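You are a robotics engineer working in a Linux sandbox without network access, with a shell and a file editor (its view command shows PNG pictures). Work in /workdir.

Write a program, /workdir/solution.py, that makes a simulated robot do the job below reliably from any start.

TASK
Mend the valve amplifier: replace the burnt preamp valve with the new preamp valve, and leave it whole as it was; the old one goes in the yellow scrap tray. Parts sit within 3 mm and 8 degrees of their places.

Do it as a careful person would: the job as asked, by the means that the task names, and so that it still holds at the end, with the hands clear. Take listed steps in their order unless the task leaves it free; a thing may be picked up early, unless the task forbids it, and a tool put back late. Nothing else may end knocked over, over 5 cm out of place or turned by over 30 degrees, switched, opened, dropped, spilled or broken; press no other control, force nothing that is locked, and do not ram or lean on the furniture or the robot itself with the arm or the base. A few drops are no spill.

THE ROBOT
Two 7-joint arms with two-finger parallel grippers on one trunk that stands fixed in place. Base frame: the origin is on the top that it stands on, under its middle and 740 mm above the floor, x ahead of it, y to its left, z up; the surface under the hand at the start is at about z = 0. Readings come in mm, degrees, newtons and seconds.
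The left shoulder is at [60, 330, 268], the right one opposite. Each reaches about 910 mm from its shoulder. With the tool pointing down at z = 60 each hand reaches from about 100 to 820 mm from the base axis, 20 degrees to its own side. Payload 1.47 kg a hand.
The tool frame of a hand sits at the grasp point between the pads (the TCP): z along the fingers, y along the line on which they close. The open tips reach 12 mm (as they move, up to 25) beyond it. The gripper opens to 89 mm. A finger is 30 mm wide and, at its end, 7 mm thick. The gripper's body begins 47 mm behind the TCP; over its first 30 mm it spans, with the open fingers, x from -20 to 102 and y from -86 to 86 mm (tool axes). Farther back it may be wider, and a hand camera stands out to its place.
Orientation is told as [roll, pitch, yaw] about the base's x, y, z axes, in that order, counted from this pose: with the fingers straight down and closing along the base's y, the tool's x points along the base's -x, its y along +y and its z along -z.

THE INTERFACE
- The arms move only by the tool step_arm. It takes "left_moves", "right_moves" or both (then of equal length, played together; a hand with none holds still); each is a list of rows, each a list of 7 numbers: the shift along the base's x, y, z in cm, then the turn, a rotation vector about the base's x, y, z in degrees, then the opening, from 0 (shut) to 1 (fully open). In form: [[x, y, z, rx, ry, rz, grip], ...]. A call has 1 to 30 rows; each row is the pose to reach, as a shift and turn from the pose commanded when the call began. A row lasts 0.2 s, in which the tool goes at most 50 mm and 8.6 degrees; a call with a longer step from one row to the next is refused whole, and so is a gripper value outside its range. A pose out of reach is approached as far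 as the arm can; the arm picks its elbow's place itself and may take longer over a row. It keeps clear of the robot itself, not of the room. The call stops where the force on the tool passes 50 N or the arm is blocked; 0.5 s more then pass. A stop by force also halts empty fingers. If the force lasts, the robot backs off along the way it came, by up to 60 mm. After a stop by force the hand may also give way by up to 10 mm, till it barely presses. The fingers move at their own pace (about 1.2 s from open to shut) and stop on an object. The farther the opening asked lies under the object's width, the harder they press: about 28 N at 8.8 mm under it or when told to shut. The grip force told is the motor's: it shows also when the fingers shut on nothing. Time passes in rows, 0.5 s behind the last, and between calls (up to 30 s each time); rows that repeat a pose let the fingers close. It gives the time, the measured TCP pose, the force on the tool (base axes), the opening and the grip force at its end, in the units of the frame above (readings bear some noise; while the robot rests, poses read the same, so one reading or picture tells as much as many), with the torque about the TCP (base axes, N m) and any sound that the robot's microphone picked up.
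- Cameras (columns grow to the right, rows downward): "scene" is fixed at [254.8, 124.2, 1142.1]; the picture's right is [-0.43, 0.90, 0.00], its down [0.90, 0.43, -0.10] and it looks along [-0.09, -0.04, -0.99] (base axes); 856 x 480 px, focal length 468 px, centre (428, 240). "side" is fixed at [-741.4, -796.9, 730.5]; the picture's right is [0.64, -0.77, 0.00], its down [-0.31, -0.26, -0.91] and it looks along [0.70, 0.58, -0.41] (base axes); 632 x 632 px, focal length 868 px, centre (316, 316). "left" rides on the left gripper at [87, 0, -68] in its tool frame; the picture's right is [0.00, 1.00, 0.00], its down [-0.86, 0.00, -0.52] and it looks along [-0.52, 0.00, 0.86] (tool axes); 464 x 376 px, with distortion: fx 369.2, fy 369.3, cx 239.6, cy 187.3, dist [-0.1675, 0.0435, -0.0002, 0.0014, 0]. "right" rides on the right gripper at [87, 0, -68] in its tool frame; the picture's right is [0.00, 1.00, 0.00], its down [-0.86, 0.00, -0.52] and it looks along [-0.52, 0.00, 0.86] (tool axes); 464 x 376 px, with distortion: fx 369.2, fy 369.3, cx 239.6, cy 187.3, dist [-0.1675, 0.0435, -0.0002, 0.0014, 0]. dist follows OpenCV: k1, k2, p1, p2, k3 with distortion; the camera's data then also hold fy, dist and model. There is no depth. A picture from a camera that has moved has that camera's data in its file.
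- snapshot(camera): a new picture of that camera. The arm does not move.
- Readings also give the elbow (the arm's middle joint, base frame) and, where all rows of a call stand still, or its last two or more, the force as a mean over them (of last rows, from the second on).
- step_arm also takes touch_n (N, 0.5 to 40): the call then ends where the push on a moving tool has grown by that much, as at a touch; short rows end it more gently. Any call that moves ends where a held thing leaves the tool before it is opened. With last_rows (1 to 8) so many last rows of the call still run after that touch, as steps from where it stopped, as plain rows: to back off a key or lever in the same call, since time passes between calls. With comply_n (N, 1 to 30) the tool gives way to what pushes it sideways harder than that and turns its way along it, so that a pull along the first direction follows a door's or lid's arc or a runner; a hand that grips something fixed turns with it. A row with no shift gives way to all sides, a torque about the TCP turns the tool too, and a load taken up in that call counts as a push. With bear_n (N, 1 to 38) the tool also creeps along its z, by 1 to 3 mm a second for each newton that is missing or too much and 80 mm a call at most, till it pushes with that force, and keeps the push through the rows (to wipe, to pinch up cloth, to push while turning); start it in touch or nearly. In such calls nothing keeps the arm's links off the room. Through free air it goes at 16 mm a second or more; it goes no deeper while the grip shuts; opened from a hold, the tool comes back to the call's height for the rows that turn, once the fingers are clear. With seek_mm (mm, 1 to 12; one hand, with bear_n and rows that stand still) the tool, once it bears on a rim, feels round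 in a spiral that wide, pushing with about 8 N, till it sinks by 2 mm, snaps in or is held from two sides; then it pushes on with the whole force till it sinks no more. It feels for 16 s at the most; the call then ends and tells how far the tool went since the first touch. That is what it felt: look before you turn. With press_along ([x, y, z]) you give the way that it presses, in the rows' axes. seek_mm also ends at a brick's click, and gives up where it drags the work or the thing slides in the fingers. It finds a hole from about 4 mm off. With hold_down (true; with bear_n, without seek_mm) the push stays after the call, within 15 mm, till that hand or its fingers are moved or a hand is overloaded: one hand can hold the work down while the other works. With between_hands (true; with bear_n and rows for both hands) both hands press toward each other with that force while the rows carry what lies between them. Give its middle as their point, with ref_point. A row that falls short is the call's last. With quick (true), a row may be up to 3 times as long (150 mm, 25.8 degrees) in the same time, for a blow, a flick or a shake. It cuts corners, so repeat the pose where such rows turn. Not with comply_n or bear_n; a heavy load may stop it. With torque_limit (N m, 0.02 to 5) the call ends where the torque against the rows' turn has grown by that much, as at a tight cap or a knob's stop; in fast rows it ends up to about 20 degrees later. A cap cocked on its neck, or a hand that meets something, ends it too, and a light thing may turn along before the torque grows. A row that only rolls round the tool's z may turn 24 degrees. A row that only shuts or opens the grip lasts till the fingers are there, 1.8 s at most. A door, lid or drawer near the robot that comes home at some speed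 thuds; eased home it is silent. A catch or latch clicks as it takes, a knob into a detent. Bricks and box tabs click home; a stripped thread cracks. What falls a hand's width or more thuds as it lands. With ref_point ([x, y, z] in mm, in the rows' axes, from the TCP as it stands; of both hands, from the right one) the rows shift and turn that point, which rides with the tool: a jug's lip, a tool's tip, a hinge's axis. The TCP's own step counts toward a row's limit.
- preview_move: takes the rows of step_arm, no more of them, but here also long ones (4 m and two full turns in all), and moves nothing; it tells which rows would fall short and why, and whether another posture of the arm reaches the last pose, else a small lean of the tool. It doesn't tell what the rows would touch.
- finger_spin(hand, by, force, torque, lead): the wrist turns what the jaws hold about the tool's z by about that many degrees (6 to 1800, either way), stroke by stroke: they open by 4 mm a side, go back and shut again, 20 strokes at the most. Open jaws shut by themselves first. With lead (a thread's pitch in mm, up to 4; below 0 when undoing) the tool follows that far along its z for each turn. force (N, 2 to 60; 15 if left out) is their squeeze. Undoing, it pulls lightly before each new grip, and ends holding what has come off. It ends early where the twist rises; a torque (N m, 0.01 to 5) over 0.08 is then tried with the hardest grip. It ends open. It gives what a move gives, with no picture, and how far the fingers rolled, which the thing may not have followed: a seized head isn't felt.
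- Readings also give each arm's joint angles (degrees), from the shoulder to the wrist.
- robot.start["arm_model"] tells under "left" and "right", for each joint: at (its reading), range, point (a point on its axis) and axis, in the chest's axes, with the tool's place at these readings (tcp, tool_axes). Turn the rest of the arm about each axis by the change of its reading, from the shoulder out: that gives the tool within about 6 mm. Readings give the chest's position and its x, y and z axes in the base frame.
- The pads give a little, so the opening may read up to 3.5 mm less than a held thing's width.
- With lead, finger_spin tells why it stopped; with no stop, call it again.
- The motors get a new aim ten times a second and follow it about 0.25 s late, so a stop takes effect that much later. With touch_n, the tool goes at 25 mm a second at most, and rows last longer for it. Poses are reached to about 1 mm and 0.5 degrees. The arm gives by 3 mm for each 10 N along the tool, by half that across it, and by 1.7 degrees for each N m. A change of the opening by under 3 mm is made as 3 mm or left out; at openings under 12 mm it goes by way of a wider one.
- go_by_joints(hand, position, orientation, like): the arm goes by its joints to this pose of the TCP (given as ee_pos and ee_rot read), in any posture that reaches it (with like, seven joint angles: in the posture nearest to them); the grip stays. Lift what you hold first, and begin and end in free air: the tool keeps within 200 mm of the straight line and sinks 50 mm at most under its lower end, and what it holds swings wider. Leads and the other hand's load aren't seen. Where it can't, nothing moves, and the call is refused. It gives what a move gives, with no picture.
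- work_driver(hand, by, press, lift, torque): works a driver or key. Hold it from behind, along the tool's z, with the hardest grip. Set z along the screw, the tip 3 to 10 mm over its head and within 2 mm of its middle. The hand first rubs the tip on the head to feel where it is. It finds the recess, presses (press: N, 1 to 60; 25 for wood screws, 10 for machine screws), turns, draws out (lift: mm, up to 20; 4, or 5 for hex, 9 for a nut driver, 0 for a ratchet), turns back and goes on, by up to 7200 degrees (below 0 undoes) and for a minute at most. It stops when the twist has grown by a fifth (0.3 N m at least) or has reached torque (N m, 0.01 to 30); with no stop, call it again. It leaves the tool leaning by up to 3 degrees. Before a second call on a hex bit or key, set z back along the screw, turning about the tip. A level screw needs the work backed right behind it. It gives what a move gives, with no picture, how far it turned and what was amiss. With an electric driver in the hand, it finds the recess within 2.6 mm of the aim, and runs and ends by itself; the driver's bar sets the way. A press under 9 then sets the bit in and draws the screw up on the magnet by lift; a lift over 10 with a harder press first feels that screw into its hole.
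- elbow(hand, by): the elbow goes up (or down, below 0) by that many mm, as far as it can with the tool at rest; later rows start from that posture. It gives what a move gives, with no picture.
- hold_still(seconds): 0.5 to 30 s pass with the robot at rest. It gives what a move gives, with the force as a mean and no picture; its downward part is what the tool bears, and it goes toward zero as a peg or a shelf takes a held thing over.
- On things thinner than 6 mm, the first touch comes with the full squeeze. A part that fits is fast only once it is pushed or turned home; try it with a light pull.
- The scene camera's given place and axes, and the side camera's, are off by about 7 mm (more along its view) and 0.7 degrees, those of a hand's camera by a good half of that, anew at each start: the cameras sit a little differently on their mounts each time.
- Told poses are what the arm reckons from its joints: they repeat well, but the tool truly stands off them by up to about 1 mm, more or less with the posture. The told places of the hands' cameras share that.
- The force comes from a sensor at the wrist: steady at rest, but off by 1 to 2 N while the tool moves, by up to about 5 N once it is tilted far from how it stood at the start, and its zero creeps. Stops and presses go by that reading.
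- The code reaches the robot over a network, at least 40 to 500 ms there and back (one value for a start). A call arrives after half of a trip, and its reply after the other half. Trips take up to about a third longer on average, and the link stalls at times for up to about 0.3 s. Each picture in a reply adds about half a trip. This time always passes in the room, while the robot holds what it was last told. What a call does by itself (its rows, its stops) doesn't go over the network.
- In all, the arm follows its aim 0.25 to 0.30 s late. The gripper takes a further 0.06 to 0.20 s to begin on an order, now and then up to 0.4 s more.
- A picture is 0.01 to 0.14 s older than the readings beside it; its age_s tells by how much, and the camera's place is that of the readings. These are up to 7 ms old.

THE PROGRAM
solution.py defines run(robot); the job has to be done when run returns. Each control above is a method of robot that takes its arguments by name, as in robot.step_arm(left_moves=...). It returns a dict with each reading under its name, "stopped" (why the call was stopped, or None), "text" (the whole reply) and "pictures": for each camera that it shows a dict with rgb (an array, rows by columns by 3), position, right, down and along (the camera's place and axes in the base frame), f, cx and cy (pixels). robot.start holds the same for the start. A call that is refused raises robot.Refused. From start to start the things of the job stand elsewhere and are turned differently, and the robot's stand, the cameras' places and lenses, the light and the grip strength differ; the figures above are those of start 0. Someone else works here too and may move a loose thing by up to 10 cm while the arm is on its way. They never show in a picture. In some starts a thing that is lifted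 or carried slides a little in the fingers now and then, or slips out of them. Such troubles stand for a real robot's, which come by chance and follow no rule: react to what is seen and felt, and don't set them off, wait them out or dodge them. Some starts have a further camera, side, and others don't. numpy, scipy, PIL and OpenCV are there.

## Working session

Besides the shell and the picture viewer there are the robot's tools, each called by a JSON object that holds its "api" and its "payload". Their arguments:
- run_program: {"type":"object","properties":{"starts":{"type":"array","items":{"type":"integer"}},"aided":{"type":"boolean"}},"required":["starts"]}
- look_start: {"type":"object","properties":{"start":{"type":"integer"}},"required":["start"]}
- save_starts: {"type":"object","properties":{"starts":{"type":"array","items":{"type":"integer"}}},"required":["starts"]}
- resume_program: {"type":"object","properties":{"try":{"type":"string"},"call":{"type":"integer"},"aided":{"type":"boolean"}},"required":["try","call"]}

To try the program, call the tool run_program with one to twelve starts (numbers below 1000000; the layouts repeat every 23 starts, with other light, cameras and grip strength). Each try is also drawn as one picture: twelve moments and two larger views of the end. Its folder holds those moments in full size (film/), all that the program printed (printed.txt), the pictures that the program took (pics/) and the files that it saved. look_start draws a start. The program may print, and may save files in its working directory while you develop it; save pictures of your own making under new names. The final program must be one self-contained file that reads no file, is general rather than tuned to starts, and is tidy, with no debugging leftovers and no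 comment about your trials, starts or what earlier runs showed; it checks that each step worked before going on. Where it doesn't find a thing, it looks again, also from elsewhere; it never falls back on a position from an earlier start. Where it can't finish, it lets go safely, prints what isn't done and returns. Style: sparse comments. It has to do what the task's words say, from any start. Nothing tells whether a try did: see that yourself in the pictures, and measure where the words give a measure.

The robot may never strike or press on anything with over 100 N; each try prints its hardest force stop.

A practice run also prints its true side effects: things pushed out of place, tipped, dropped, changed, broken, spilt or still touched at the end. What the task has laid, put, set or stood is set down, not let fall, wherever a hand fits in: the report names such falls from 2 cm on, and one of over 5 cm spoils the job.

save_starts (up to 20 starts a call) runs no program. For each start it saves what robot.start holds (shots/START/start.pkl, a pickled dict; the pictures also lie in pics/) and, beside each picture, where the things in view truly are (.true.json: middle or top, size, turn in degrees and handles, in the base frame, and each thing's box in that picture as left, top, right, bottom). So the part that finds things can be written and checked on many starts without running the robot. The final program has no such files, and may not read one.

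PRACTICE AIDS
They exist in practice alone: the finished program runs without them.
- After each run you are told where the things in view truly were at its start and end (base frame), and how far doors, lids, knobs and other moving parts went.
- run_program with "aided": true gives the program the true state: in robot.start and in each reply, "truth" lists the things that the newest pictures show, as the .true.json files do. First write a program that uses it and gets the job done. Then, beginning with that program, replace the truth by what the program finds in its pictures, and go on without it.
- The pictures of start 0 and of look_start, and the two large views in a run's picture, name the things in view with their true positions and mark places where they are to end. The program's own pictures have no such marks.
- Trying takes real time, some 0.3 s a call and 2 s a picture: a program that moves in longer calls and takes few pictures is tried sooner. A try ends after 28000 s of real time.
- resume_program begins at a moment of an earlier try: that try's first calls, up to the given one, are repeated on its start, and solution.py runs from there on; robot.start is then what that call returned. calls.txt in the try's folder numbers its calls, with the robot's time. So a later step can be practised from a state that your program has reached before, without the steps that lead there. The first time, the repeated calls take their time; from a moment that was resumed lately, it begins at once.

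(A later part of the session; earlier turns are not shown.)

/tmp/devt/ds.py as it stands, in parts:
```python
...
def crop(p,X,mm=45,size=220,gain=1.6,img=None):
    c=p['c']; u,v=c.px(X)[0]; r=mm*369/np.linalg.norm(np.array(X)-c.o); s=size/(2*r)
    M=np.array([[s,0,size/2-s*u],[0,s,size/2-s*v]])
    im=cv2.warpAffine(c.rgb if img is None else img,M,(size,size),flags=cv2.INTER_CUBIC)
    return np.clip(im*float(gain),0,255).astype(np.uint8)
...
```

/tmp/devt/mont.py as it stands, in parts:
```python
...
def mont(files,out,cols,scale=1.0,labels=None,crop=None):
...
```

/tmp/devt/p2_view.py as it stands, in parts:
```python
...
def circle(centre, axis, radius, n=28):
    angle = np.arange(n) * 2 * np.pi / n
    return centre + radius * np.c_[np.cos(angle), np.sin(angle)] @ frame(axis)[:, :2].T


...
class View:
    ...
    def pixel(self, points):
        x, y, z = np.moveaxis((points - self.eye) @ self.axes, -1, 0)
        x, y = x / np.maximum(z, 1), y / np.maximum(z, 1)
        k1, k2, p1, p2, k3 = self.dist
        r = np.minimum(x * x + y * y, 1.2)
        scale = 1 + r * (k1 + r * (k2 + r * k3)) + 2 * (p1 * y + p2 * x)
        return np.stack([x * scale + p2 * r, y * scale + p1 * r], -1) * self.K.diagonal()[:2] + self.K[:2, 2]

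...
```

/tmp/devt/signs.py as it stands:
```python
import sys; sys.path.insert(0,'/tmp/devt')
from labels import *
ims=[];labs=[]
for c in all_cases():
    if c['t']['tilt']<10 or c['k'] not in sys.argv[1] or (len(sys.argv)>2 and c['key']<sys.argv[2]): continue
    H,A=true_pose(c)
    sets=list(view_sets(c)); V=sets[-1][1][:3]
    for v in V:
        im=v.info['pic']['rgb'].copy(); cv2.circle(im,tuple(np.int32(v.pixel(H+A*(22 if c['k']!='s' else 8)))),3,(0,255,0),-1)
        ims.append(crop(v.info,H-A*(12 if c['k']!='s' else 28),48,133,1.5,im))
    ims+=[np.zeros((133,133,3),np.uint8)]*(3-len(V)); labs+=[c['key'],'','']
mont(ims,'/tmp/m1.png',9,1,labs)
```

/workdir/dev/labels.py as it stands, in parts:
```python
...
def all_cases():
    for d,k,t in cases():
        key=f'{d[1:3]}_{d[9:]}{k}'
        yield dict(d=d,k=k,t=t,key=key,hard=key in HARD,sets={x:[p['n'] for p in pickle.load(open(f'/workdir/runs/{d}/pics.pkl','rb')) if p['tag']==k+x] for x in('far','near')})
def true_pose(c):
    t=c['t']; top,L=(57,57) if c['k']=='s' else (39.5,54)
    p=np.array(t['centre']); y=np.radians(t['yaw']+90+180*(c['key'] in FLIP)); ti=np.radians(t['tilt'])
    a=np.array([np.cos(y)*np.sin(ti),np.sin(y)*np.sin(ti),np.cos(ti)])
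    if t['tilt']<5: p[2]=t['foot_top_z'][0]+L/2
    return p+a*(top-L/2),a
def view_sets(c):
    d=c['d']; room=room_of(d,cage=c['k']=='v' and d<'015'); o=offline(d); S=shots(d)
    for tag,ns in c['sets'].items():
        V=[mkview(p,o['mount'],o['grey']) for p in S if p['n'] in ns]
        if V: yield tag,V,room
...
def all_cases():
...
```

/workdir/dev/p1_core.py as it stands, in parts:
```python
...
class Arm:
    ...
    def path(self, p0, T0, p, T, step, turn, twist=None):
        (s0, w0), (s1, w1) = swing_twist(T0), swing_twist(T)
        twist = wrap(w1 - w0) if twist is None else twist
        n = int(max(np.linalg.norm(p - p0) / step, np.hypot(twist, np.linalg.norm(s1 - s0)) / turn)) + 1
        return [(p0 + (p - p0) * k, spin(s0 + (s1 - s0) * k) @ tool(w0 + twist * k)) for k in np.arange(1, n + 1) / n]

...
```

View /tmp/m.png

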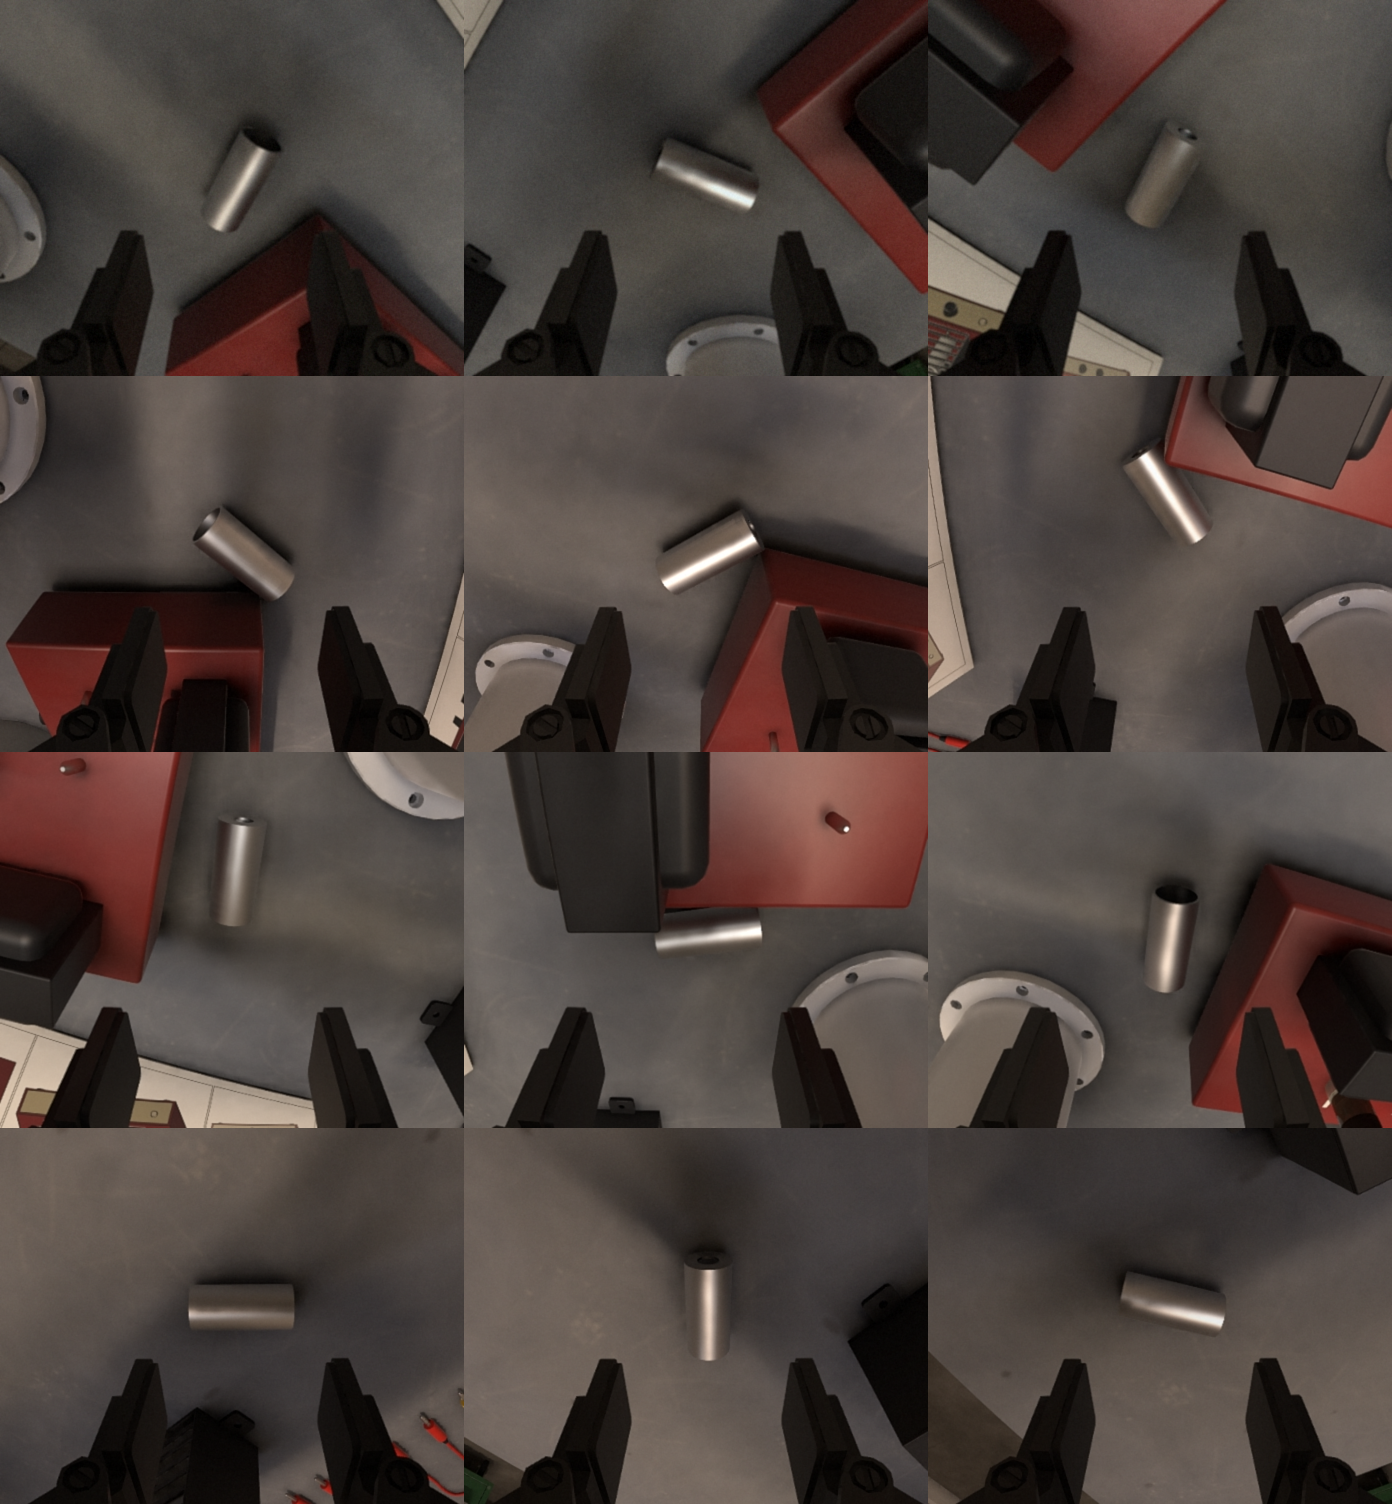

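```bash
cd /workdir/dev; cat train2.py; cat rodlab.py; cat signs.py | head -40; wc labels.py; grep -A2 "'shield'" p1_looks.py
```

```text
import sys,time; sys.path.insert(0,'/workdir/dev')
from cases import *
from labels import *
globals().update({k:v for k,v in g.items() if k not in('log',)})
from scipy.optimize import minimize
np.set_printoptions(precision=2,suppress=True,linewidth=220)
rng=np.random.default_rng(1)
ROD={'v':('new valve',True),'d':('new valve',True),'o':('burnt valve',True),'s':('shield',False)}
def true_X(f,H,A):
    X=np.array([[H[0],H[1],0,bearing(A),round(np.degrees(np.arccos(np.clip(A[2],-1,1))))]],float)
    if X[0,4]>85: X[0,4]=90
    if X[0,4]<5: X[0,4]=0
    X[0,2]=H[2]-f.poses(X)[0][0,2]
    if abs(X[0,2])<3: X[0,2]=0
    return X
def write(L):
    out='\n\nLOOKS = {\n'
    for n,two in L.items():
        out+=f"    '{n}': ("+(',\n'+' '*(len(n)+9)).join('dict('+', '.join(f'{a}={b:g}' for a,b in w.items())+')' for w in two)+'),\n'
    open('/workdir/dev/p1_looks.py','w').write(out[:-2]+'}\n')
def mine(kinds,verbose,only=None):
  for case in all_cases():
    d,k,t,key=case['d'],case['k'],case['t'],case['key']
    kk='v' if k=='d' else k
    if kk not in kinds or (only and only not in key): continue
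    rod=Valve(ROD[k][0]) if ROD[k][1] else Shield(); H,A=true_pose(case)
    f_=f'/tmp/data_{kk}.pkl'; DATA=DD.setdefault(kk,pickle.load(open(f_,'rb')) if os.path.exists(f_) else {})
    for tag,V,room in view_sets(case):
        t0=time.time(); far='far' in tag
        M_=[np.eye(3)-np.outer(v.axes[:,2],v.axes[:,2]) for v in V]; aim=np.linalg.solve(sum(M_)+1e-6*np.eye(3),sum(m@v.eye for m,v in zip(M_,V)))
        away=d>'015' and len(V)>1 and np.linalg.norm((aim-H)[:2])>(150 if far else 50)
        if len(V)<2 and d>'015': continue
        f=Finder(rod,V,room,aim if away else H+rng.normal(0,25 if far else 4,3)*[1,1,0])
        S=f.seeds(150 if far else 60)
        if not len(S): continue
        S=S[np.argsort(-f.score(S))]
        X,s=f.refine(S); tt=time.time()-t0
        Xa=np.r_[X,f.refine(S,1,1.5)[0],f.refine(S[S[:,4]==0],3)[0],f.refine(S[S[:,4]>0],3)[0]]
        Xt0=true_X(f,H,A)
        if Xt0[0,4]==90:
            fl=Xt0.copy(); fl[0,:2]=(H-A*(2*rod.top-rod.length))[:2]; fl[0,3]+=180; Xa=np.r_[Xa,f.refine(fl.repeat(3,0),4,1.5)[0]]
        sa=f.score(Xa); F,cnt=f.mean_traits(Xa); Hs,As=f.poses(Xa)
        mid=lambda H,A:H-A*(rod.top-rod.length/2)
        err=np.linalg.norm(mid(Hs,As)-mid(H,A),axis=1); ang=np.degrees(np.arccos(np.clip(As@A,-1,1)))
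        bad=((err>13)|(ang>40))&(cnt>0)
        Xt,st=f.refine(Xt0.repeat(4,0),4,.6); Ft,ct=f.mean_traits(Xt[:1]); names=list(F)
        M=np.array([F[n] for n in names]).T; pen=sa-np.where(Xa[:,4]==0,*(sum(w*F.get(n,1) for n,w in l.items()) for l in rod.looks))
        D=DATA.setdefault((key,tag),dict(neg=np.zeros((0,len(names)+2)))); D['names']=names
        D['pos']=np.r_[[Ft[n][0] for n in names],Xt[0,4]==0] if ct[0]>0 and not case.get('hard') and not away else None; D['w']=1+1.5*(15<Xt0[0,4]<75)
        new=np.c_[M,Xa[:,4]==0,np.minimum(pen,0)*(pen<-.6)][bad][np.argsort(-sa[bad])]
        D['neg']=np.r_[D['neg'],new[new[:,-2]==0][:30],new[new[:,-2]==1][:20]][-250:]
        ok=err[0]<6 and ang[0]<15; riv=sa[bad].max() if bad.any() else -9
        if away:
            if riv>-3.5: print(key,tag,'AWAY rival %.1f'%riv,X[0].round(),flush=True)
        elif not ok or verbose or st[0]<0 or riv>st[0]-1: print(key,tag.ljust(5),'t%d'%Xt0[0,4],len(V),ct[0],'%.1fs'%tt,'OK ' if ok else 'BAD','true %.1f'%st[0],'best %.1f'%s[0],'rival %.1f'%riv,'err %.1f ang %.0f'%(err[0],ang[0]),X[0].round() if not ok else '',flush=True)
  for kk in DD: pickle.dump(DD[kk],open(f'/tmp/data_{kk}.pkl','wb'))
def solve(kinds):
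  for kk in kinds:
    D=list(pickle.load(open(f'/tmp/data_{kk}.pkl','rb')).values()); names=D[0]['names']; two=[]
    for up in (1,0):
        P=np.array([v['pos'][:-1] for v in D if v['pos'] is not None and v['pos'][-1]==up]).reshape(-1,len(names))
        Wp=np.array([v.get('w',1) for v in D if v['pos'] is not None and v['pos'][-1]==up])
        N_=[v['neg'][v['neg'][:,-2]==up] for v in D]; N_=[n for n in N_ if len(n)]
        Nf=np.concatenate(N_); idx=np.repeat(np.arange(len(N_)),[len(n) for n in N_]); k=len(P)/len(N_)
        def loss(w):
            zp=P@w[:-1]+w[-1]; z=Nf[:,:-2]@w[:-1]+w[-1]+Nf[:,-1]
            e=np.exp(np.minimum(2*z,60)); S=np.bincount(idx,e)+1e-30; zz=np.log(S)/2
            l=(Wp*np.logaddexp(0,1-zp)).sum()+np.logaddexp(0,zz).sum()*k**.5+.05*(w[:-1]**2).sum()+.25*np.sqrt(w[:-1]**2+.003).sum()
            gp=-Wp/(1+np.exp(zp-1)); gn=(k**.5/(1+np.exp(-zz)))[idx]*e/S[idx]
            return l,np.r_[P.T@gp+Nf[:,:-2].T@gn+.1*w[:-1]+.25*w[:-1]/np.sqrt(w[:-1]**2+.003),gp.sum()+gn.sum()]
        w=minimize(loss,np.zeros(len(names)+1),jac=True).x
        small=abs(w[:-1])<.3; w[-1]+=P.mean(0)[small]@w[:-1][small]
        two.append({**{n:round(x,1) for n,x,sm in zip(names,w,small) if not sm},'bias':round(w[-1],1)})
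        print(kk,'up' if up else 'lying',len(P),{a:float(b) for a,b in two[-1].items()})
    L=lib('p1_looks')['LOOKS']; L[ROD[kk][0]]=tuple(two); write(L); LOOKS[ROD[kk][0]]=tuple(two)
DD={}
if __name__=='__main__':
    import io,contextlib
    n=int(sys.argv[2])
    for i in range(n):
        with contextlib.redirect_stdout(io.StringIO() if i<n-1 else sys.stdout): mine(sys.argv[1],'-v' in sys.argv,([a[2:] for a in sys.argv if a.startswith('-k')]+[None])[0])
        if '-n' not in sys.argv:
            with contextlib.redirect_stdout(io.StringIO() if i<n-1 else sys.stdout): solve(sys.argv[1])
import sys,time; sys.path.insert(0,'/workdir/dev')
from cases import *
globals().update({k:v for k,v in g.items() if k not in('log',)})
np.set_printoptions(precision=2,suppress=True,linewidth=220)
FLIP={('013_start12','o'),('013_start2','d'),('013_start23','d'),('013_start5','s'),('013_start8','o'),('014_start42','v')}
NOSIGN={('012_start4','d'),('013_start11','s'),('013_start2','s')}
GEO={'v':(10.5,54,7.5,39.5,1),'d':(10.5,54,7.5,39.5,1),'o':(10.5,54,7.5,39.5,1),'s':(13,57,0,57,0)}
def true_pose(d,k,t):
    c=np.array(t['centre']); y=np.radians(t['yaw']+90+180*((d,k) in FLIP)); ti=np.radians(t['tilt'])
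    a=np.array([np.cos(y)*np.sin(ti),np.sin(y)*np.sin(ti),np.cos(ti)]); r,L,s0,s1,_=GEO[k]
    if t['tilt']<5: c[2]=t['foot_top_z'][0]+L/2
    return c+a*(s1-L/2),a
def cues(v):
    slope=np.hypot(*np.gradient(v.light))
    return np.dstack([v.light,slope/(slope+.04),np.minimum(np.linalg.norm(v.hue,axis=2),.4),v.clear]).astype(np.float32)
NAMES='dside dhead dfoot dneck eside ehead efoot eneck bcap bbody bout tint hole fhole cap band core'.split()
def traits(k,v,H,A):
    r,L,s0,s1,dome=GEO[k]
    ray=v.eye-H; dist=np.linalg.norm(ray,axis=1,keepdims=True); ray=ray/dist
    kap=(A*ray).sum(1,keepdims=True); e=unit(np.cross(A,ray)+1e-6); n=np.cross(ray,e)
    head,foot,U,W=(v.pixel(X)@[1,1j] for X in (H,H-A*(s1-s0),H+r*e,H+r*n))
    U,W,head,foot=(U-head)[:,None],(W-head)[:,None],head[:,None],foot[:,None]
    shrink=dist/(dist+kap*(s1-s0))-1
    def at(s,x,y):
        z=head+(foot-head)*s+(1+shrink*s)*(U*x+W*y)
        return sample(v.cues,np.stack([z.real,z.imag],-1))
    t=np.radians(np.linspace(25,155,5)); c,s=np.cos(t),np.sin(t); ak=abs(kap)
    st=np.repeat([.1,.37,.63,.9],2); sd=np.tile([1,-1],4)
    G=[[at(st,sd*(1+o),0),at(0,c*(1+o),s*(np.maximum(ak,dome)+o)),at(1,c*(1+o),-s*(ak+o)),at(0,c*.85,-s*(kap*.85+o+.15*kap))] for o in(-.26,.28)]
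    dark=[np.tanh((b[...,0]-a[...,0])/.25).mean(1) for a,b in zip(*G)]
    edge=[np.tanh(abs(b[...,0]-a[...,0])/.25+abs(b[...,2]-a[...,2])/.2).mean(1) for a,b in zip(*G)]
    t=np.arange(6)*np.pi/3; c,s=np.cos(t),np.sin(t)
    cap=at(0,.38*c,.38*s+.25*dome*(1-ak))
    x=np.tile([-.45,0,.45],3); body=at(np.repeat([.2,.5,.8],3),x,-kap*np.sqrt(1-x*x))
    out=np.concatenate(G[1][:3],1); inn=np.concatenate([G[0][0],G[0][1],cap,body],1)
    hole=lambda q:np.tanh((at(q,.72*c,.72*s*ak)[...,0]-at(q,.15*c,.15*s*ak)[...,0]-.2)/.4).mean(1)
    Lout=np.median(out[...,0],1)[:,None]
    rel=lambda P:np.tanh((P[...,0]-Lout)/.4).mean(1)
    kk=kap[:,0]
    F=np.c_[np.array(dark).T,np.array(edge).T,np.concatenate([cap,G[0][1]],1)[...,1].mean(1),body[...,1].mean(1),out[...,1].mean(1),inn[...,2].mean(1)*2.5,
            hole(0)*np.clip(kk*3-.3,0,1),hole(1)*np.clip(-kk*3-.3,0,1),rel(cap),rel(body[:,:3]),rel(body[:,3:])]
    return F,np.concatenate([out,inn],1)[...,3].min(1)>.5
def feats(k,V,room,H,A):
    tot=0;cnt=0
    for v in V:
        F,ok=traits(k,v,H,A)
        ok=ok&room.in_sight(v.eye,H+UP*4)
        tot=tot+F*ok[:,None]; cnt=cnt+ok
    return tot/np.maximum(cnt,1)[:,None],cnt
def pose(k,X):
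    r,L,s0,s1,dome=GEO[k]
    x,y,level,az,tilt=X.T; az,tilt=np.radians(az),np.radians(tilt); c,s=np.cos(tilt),np.sin(tilt)
    z=level+np.maximum(r*np.maximum(s,dome),np.maximum(s1*c+(6 if dome else r)*s,(s1-s0)*c+r*s))
    return np.c_[x,y,z],np.c_[s*np.cos(az),s*np.sin(az),c]
def score(k,V,room,X,w,full=False):
    H,A=pose(k,X); F,cnt=feats(k,V,room,H,A)
    r,L,s0,s1,dome=GEO[k]
    sunk=np.maximum(room.depth(H[:,None]-A[:,None]*np.array([0,.5,1])[:,None]*(s1-s0))+2,0)
    s=(F@w[:-1]+w[-1])
    s=np.where(s>0,s*np.sqrt(cnt/len(V)),s)-9*(cnt==0)-np.minimum(sunk/6,5)-((X[:,4]!=0)&(X[:,4]!=90))*(.7+4*(X[:,4]<32)+4*(room.near[room.cells(H)]<X[:,2]+8))
    return (s,F,cnt) if full else s
def seeds(k,V,room,near,radius):
    xy=room.xy[np.linalg.norm(room.xy-near[:2],axis=-1)<radius]
    top=room.at(xy); P=np.r_[np.c_[xy,0*top][top<30],np.c_[xy,top][np.isin(top,(4,12,60))]]
    out=[]
    for tilt,count in((0,1),(45,10),(72,14),(90,20)):
        X=np.c_[P,np.full((len(P),2),[0,tilt])]; H,_=pose(k,X)
        seen=0;busy=0
        for v in V:
            ok=sample(v.clear,v.pixel(H))*room.in_sight(v.eye,H+UP*4); busy=busy+sample(v.stir,v.pixel(H))*ok; seen=seen+ok
        s=busy/np.maximum(seen,1); keep=np.argsort(-s)[:900]; keep=keep[s[keep]>.12]
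        out+=[X[keep]+[0,0,0,az,0] for az in np.arange(count)*360/count]
    return np.concatenate(out)
def refine(k,V,room,X,w,rng,rounds=5,step=2.):
    for i in range(rounds):
        X=X[:max(len(X)//2,4)] if i else X
        N_=rng.normal(size=(len(X),40,5))*[1,1,0,4,4]*step*.7**i; N_[:,0]=0
        N_[...,4]*=((X[:,4]!=0)&(X[:,4]!=90))[:,None]
        C=X[:,None]+N_; s=score(k,V,room,C.reshape(-1,5),w).reshape(len(X),-1)
        X=C[np.arange(len(X)),s.argmax(1)]; s=s.max(1); o=np.argsort(-s); X,s=X[o],s[o]
    return X,s
def prep(V):
    for v in V:
        v.cues=cues(v); rad=np.float32(v.cues[...,1]*(1-v.cues[...,2]/.4))
        v.stir=cv2.GaussianBlur(rad,(0,0),2200/(v.eye[2]))
    return V
def sets(d,k,t):
    room=room_of(d,cage=k=='v'); room.near=ndimage.maximum_filter(room.top,9)
    for tag in [k+'far',k+'near']:
        V=load(d,[tag])
        if V: yield tag,prep(V),room
def true_X(k,H,A):
    X=np.array([[H[0],H[1],0,bearing(A),round(np.degrees(np.arccos(A[2])))]],float)
    if X[0,4]>85: X[0,4]=90
    X[0,2]=H[2]-pose(k,X)[0][0,2]
    if abs(X[0,2])<3: X[0,2]=0
    return X
import sys; sys.path.insert(0,'/workdir/dev')
from labels import *
ims=[];labs=[]
for c in all_cases():
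    if c['t']['tilt']<10 or c['k'] not in sys.argv[1] or (len(sys.argv)>2 and c['key']<sys.argv[2]): continue
    H,A=true_pose(c)
    sets=list(view_sets(c)); V=sets[-1][1][:3]
    for v in V:
        im=v.info['pic']['rgb'].copy(); cv2.circle(im,tuple(np.int32(v.pixel(H+A*(22 if c['k']!='s' else 8)))),3,(0,255,0),-1)
        ims.append(crop(v.info,H-A*(12 if c['k']!='s' else 28),48,133,1.5,im))
    ims+=[np.zeros((133,133,3),np.uint8)]*(3-len(V)); labs+=[c['key'],'','']
mont(ims,'/tmp/m1.png',9,1,labs)
  49  210 2825 labels.py
    'shield': (dict(dark_side=-0.4, sharp_side=1.5, dark_head=-3.6, sharp_head=0.5, dark_neck=-3.8, sharp_neck=1.2, hole=5.2, streak=-0.5, bias=-11.1),
               dict(busy_body=1.5, tint=-0.8, cap=0.4, dark_side=-4.5, sharp_side=0.3, dark_head=-0.7, sharp_head=-1.5, dark_foot=-1.3, sharp_foot=3.2, dark_neck=0.8, sharp_neck=2.1, hole=4, mouth=5.7, streak=3, bias=-12.4))}
```

```bash
cd /workdir/dev; cat labels.py; ls -la /tmp/data_*.pkl; OMP_NUM_THREADS=1 timeout 550 python3 signs.py s; python3 -c "
import cv2; print(cv2.imread('/tmp/m1.png').shape)"
```

```text
from cases import *
FLIP={'30_0v147','30_2o64','30_7o62','30_7v175','30_8o83','30_8o146','31_203v93','33_226v74','33_226v102','27_78s139','20_19v88','25_41v119','25_42v82','13_12o','13_2d','13_23d','13_5s','13_8o','14_42v','16_19v80','16_19v185','19_65v13','19_60s125','19_62o182','19_64o116','19_66o258','19_67o162','19_66s226'}
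HARD={'12_4d'}
def all_cases():
    for d,k,t in cases():
        key=f'{d[1:3]}_{d[9:]}{k}'
        yield dict(d=d,k=k,t=t,key=key,hard=key in HARD,sets={x:[p['n'] for p in pickle.load(open(f'/workdir/runs/{d}/pics.pkl','rb')) if p['tag']==k+x] for x in('far','near')})
def true_pose(c):
    t=c['t']; top,L=(57,57) if c['k']=='s' else (39.5,54)
    p=np.array(t['centre']); y=np.radians(t['yaw']+90+180*(c['key'] in FLIP)); ti=np.radians(t['tilt'])
    a=np.array([np.cos(y)*np.sin(ti),np.sin(y)*np.sin(ti),np.cos(ti)])
    if t['tilt']<5: p[2]=t['foot_top_z'][0]+L/2
    return p+a*(top-L/2),a
def view_sets(c):
    d=c['d']; room=room_of(d,cage=c['k']=='v' and d<'015'); o=offline(d); S=shots(d)
    for tag,ns in c['sets'].items():
        V=[mkview(p,o['mount'],o['grey']) for p in S if p['n'] in ns]
        if V: yield tag,V,room
LAST='034'
SKIP={'19_60s158','19_62s134'}
_old=all_cases
PART={'new':'v','shield':'s','burnt':'o'}
def all_cases():
    yield from _old()
    for d in sorted(x.split('/')[-1] for x in glob.glob('/workdir/runs/0*') if '015'<x.split('/')[-1]<LAST):
        f=f'/workdir/runs/{d}/pics.pkl'
        if not os.path.exists(f): continue
        P=pickle.load(open(f,'rb')); groups=[]
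        if sum(p['tag']=='survey' for p in P)<3 or not P[0]['truth']: continue
        last=None
        for p in P:
            w=p['tag'].split('_')
            if w[0] in PART and w[-1] in('far','near'):
                if last==p['tag'] and len(groups[-1][2])<(3 if w[-1]=='far' or w[0]!='new' else 4): groups[-1][2].append(p)
                else: groups.append((PART[w[0]],w[-1],[p]))
            last=p['tag']
        cs=[]
        for k,tag,ps in groups:
            T=[t for p in ps for t in p['truth'] if t['name']==N[k]]
            if not T and len(ps)>1:
                cs.append(dict(d=d,k=k,t=dict(centre=[2000,2000,27],yaw=0,tilt=0,foot_top_z=[0,54]),key=f'{d[1:3]}_{d[9:]}{k}{ps[0]["n"]}x',sets={tag:[q['n'] for q in ps]})); continue
            if len(T)<2 or T[0]['centre']!=T[-1]['centre']: continue
            t=T[0]; p=ps[0]['pic']
            same=[c for c in cs if c['k']==k and c['t']['centre']==t['centre']]
            if same: same[-1]['sets'][tag+('' if tag not in same[-1]['sets'] else str(ps[0]['n']))]=[q['n'] for q in ps]
            else: cs.append(dict(d=d,k=k,t=t,key=f'{d[1:3]}_{d[9:]}{k}{ps[0]["n"]}',sets={tag:[q['n'] for q in ps]}))
        for c in cs:
            c['hard']=c['key'] in HARD
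            if c['key'] not in SKIP: yield c
-rw-r--r-- 1 agent agent   872223 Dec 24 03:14 /tmp/data_o.pkl
-rw-r--r-- 1 agent agent  2413783 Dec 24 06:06 /tmp/data_s.pkl
-rw-r--r-- 1 agent agent 15964029 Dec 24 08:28 /tmp/data_v.pkl
(798, 1197, 3)
```

```bash
cd /workdir/dev; sed -i "s/^LAST='034'/LAST='043'/" labels.py; cat > signs2.py <<'E'
import sys; sys.path.insert(0,'/workdir/dev')
from labels import *
ims=[];labs=[]
for c in all_cases():
    if not 10<c['t']['tilt']<170 or c['k']!='s': continue
    H,A=true_pose(c)
    sets=list(view_sets(c)); near=[s for s in sets if 'near' in s[0]]; V=(near or sets)[-1][1][:3]
    for v in V:
        im=v.info['pic']['rgb'].copy(); cv2.circle(im,tuple(np.int32(v.pixel(H+A*11))),2,(0,255,0),-1)
        ims.append(crop(v.info,H-A*28,46,165,1.7,im))
    ims+=[np.zeros((165,165,3),np.uint8)]*(3-len(V)); labs+=[c['key'],'','']
    print(c['key'],list(c['sets']),flush=True)
mont(ims,'/tmp/m1.png',9,1,labs)
E
OMP_NUM_THREADS=1 timeout 570 python3 signs2.py
```

```text
13_11s ['far', 'near']
13_2s ['far', 'near']
13_23s ['far', 'near']
13_5s ['far', 'near']
13_8s ['far', 'near']
19_60s125 ['far', 'near']
19_61s138 ['far', 'near', 'far165', 'near174']
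19_63s185 ['far', 'near']
19_64s80 ['far', 'near']
19_65s86 ['far', 'near']
19_65s123 ['far', 'near']
19_66s194 ['far', 'near']
19_66s226 ['far', 'near']
19_67s116 ['far', 'near', 'near136']
27_78s139 ['far', 'near']
27_78s165 ['far', 'near', 'far189', 'near198', 'far214', 'near223', 'far238', 'near247', 'far262', 'near271', 'far287', 'near296', 'far311', 'near320', 'far335', 'near344']
30_3s241 ['far', 'near']
31_207s50 ['far', 'near', 'far74', 'near83']
35_256s156 ['far', 'near']
35_256s197 ['far', 'near', 'far224', 'near233']
40_268s129 ['far', 'near']
42_1s71 ['far', 'far91', 'far100', 'far137', 'near', 'near165']
42_2s50 ['far', 'near', 'far68', 'near77']
42_2s101 ['far', 'near', 'far119', 'near128', 'far143', 'near152', 'far161', 'near170']
42_3s50 ['far', 'near', 'far68', 'near77', 'far86', 'near95']
42_4s50 ['far', 'near']
```

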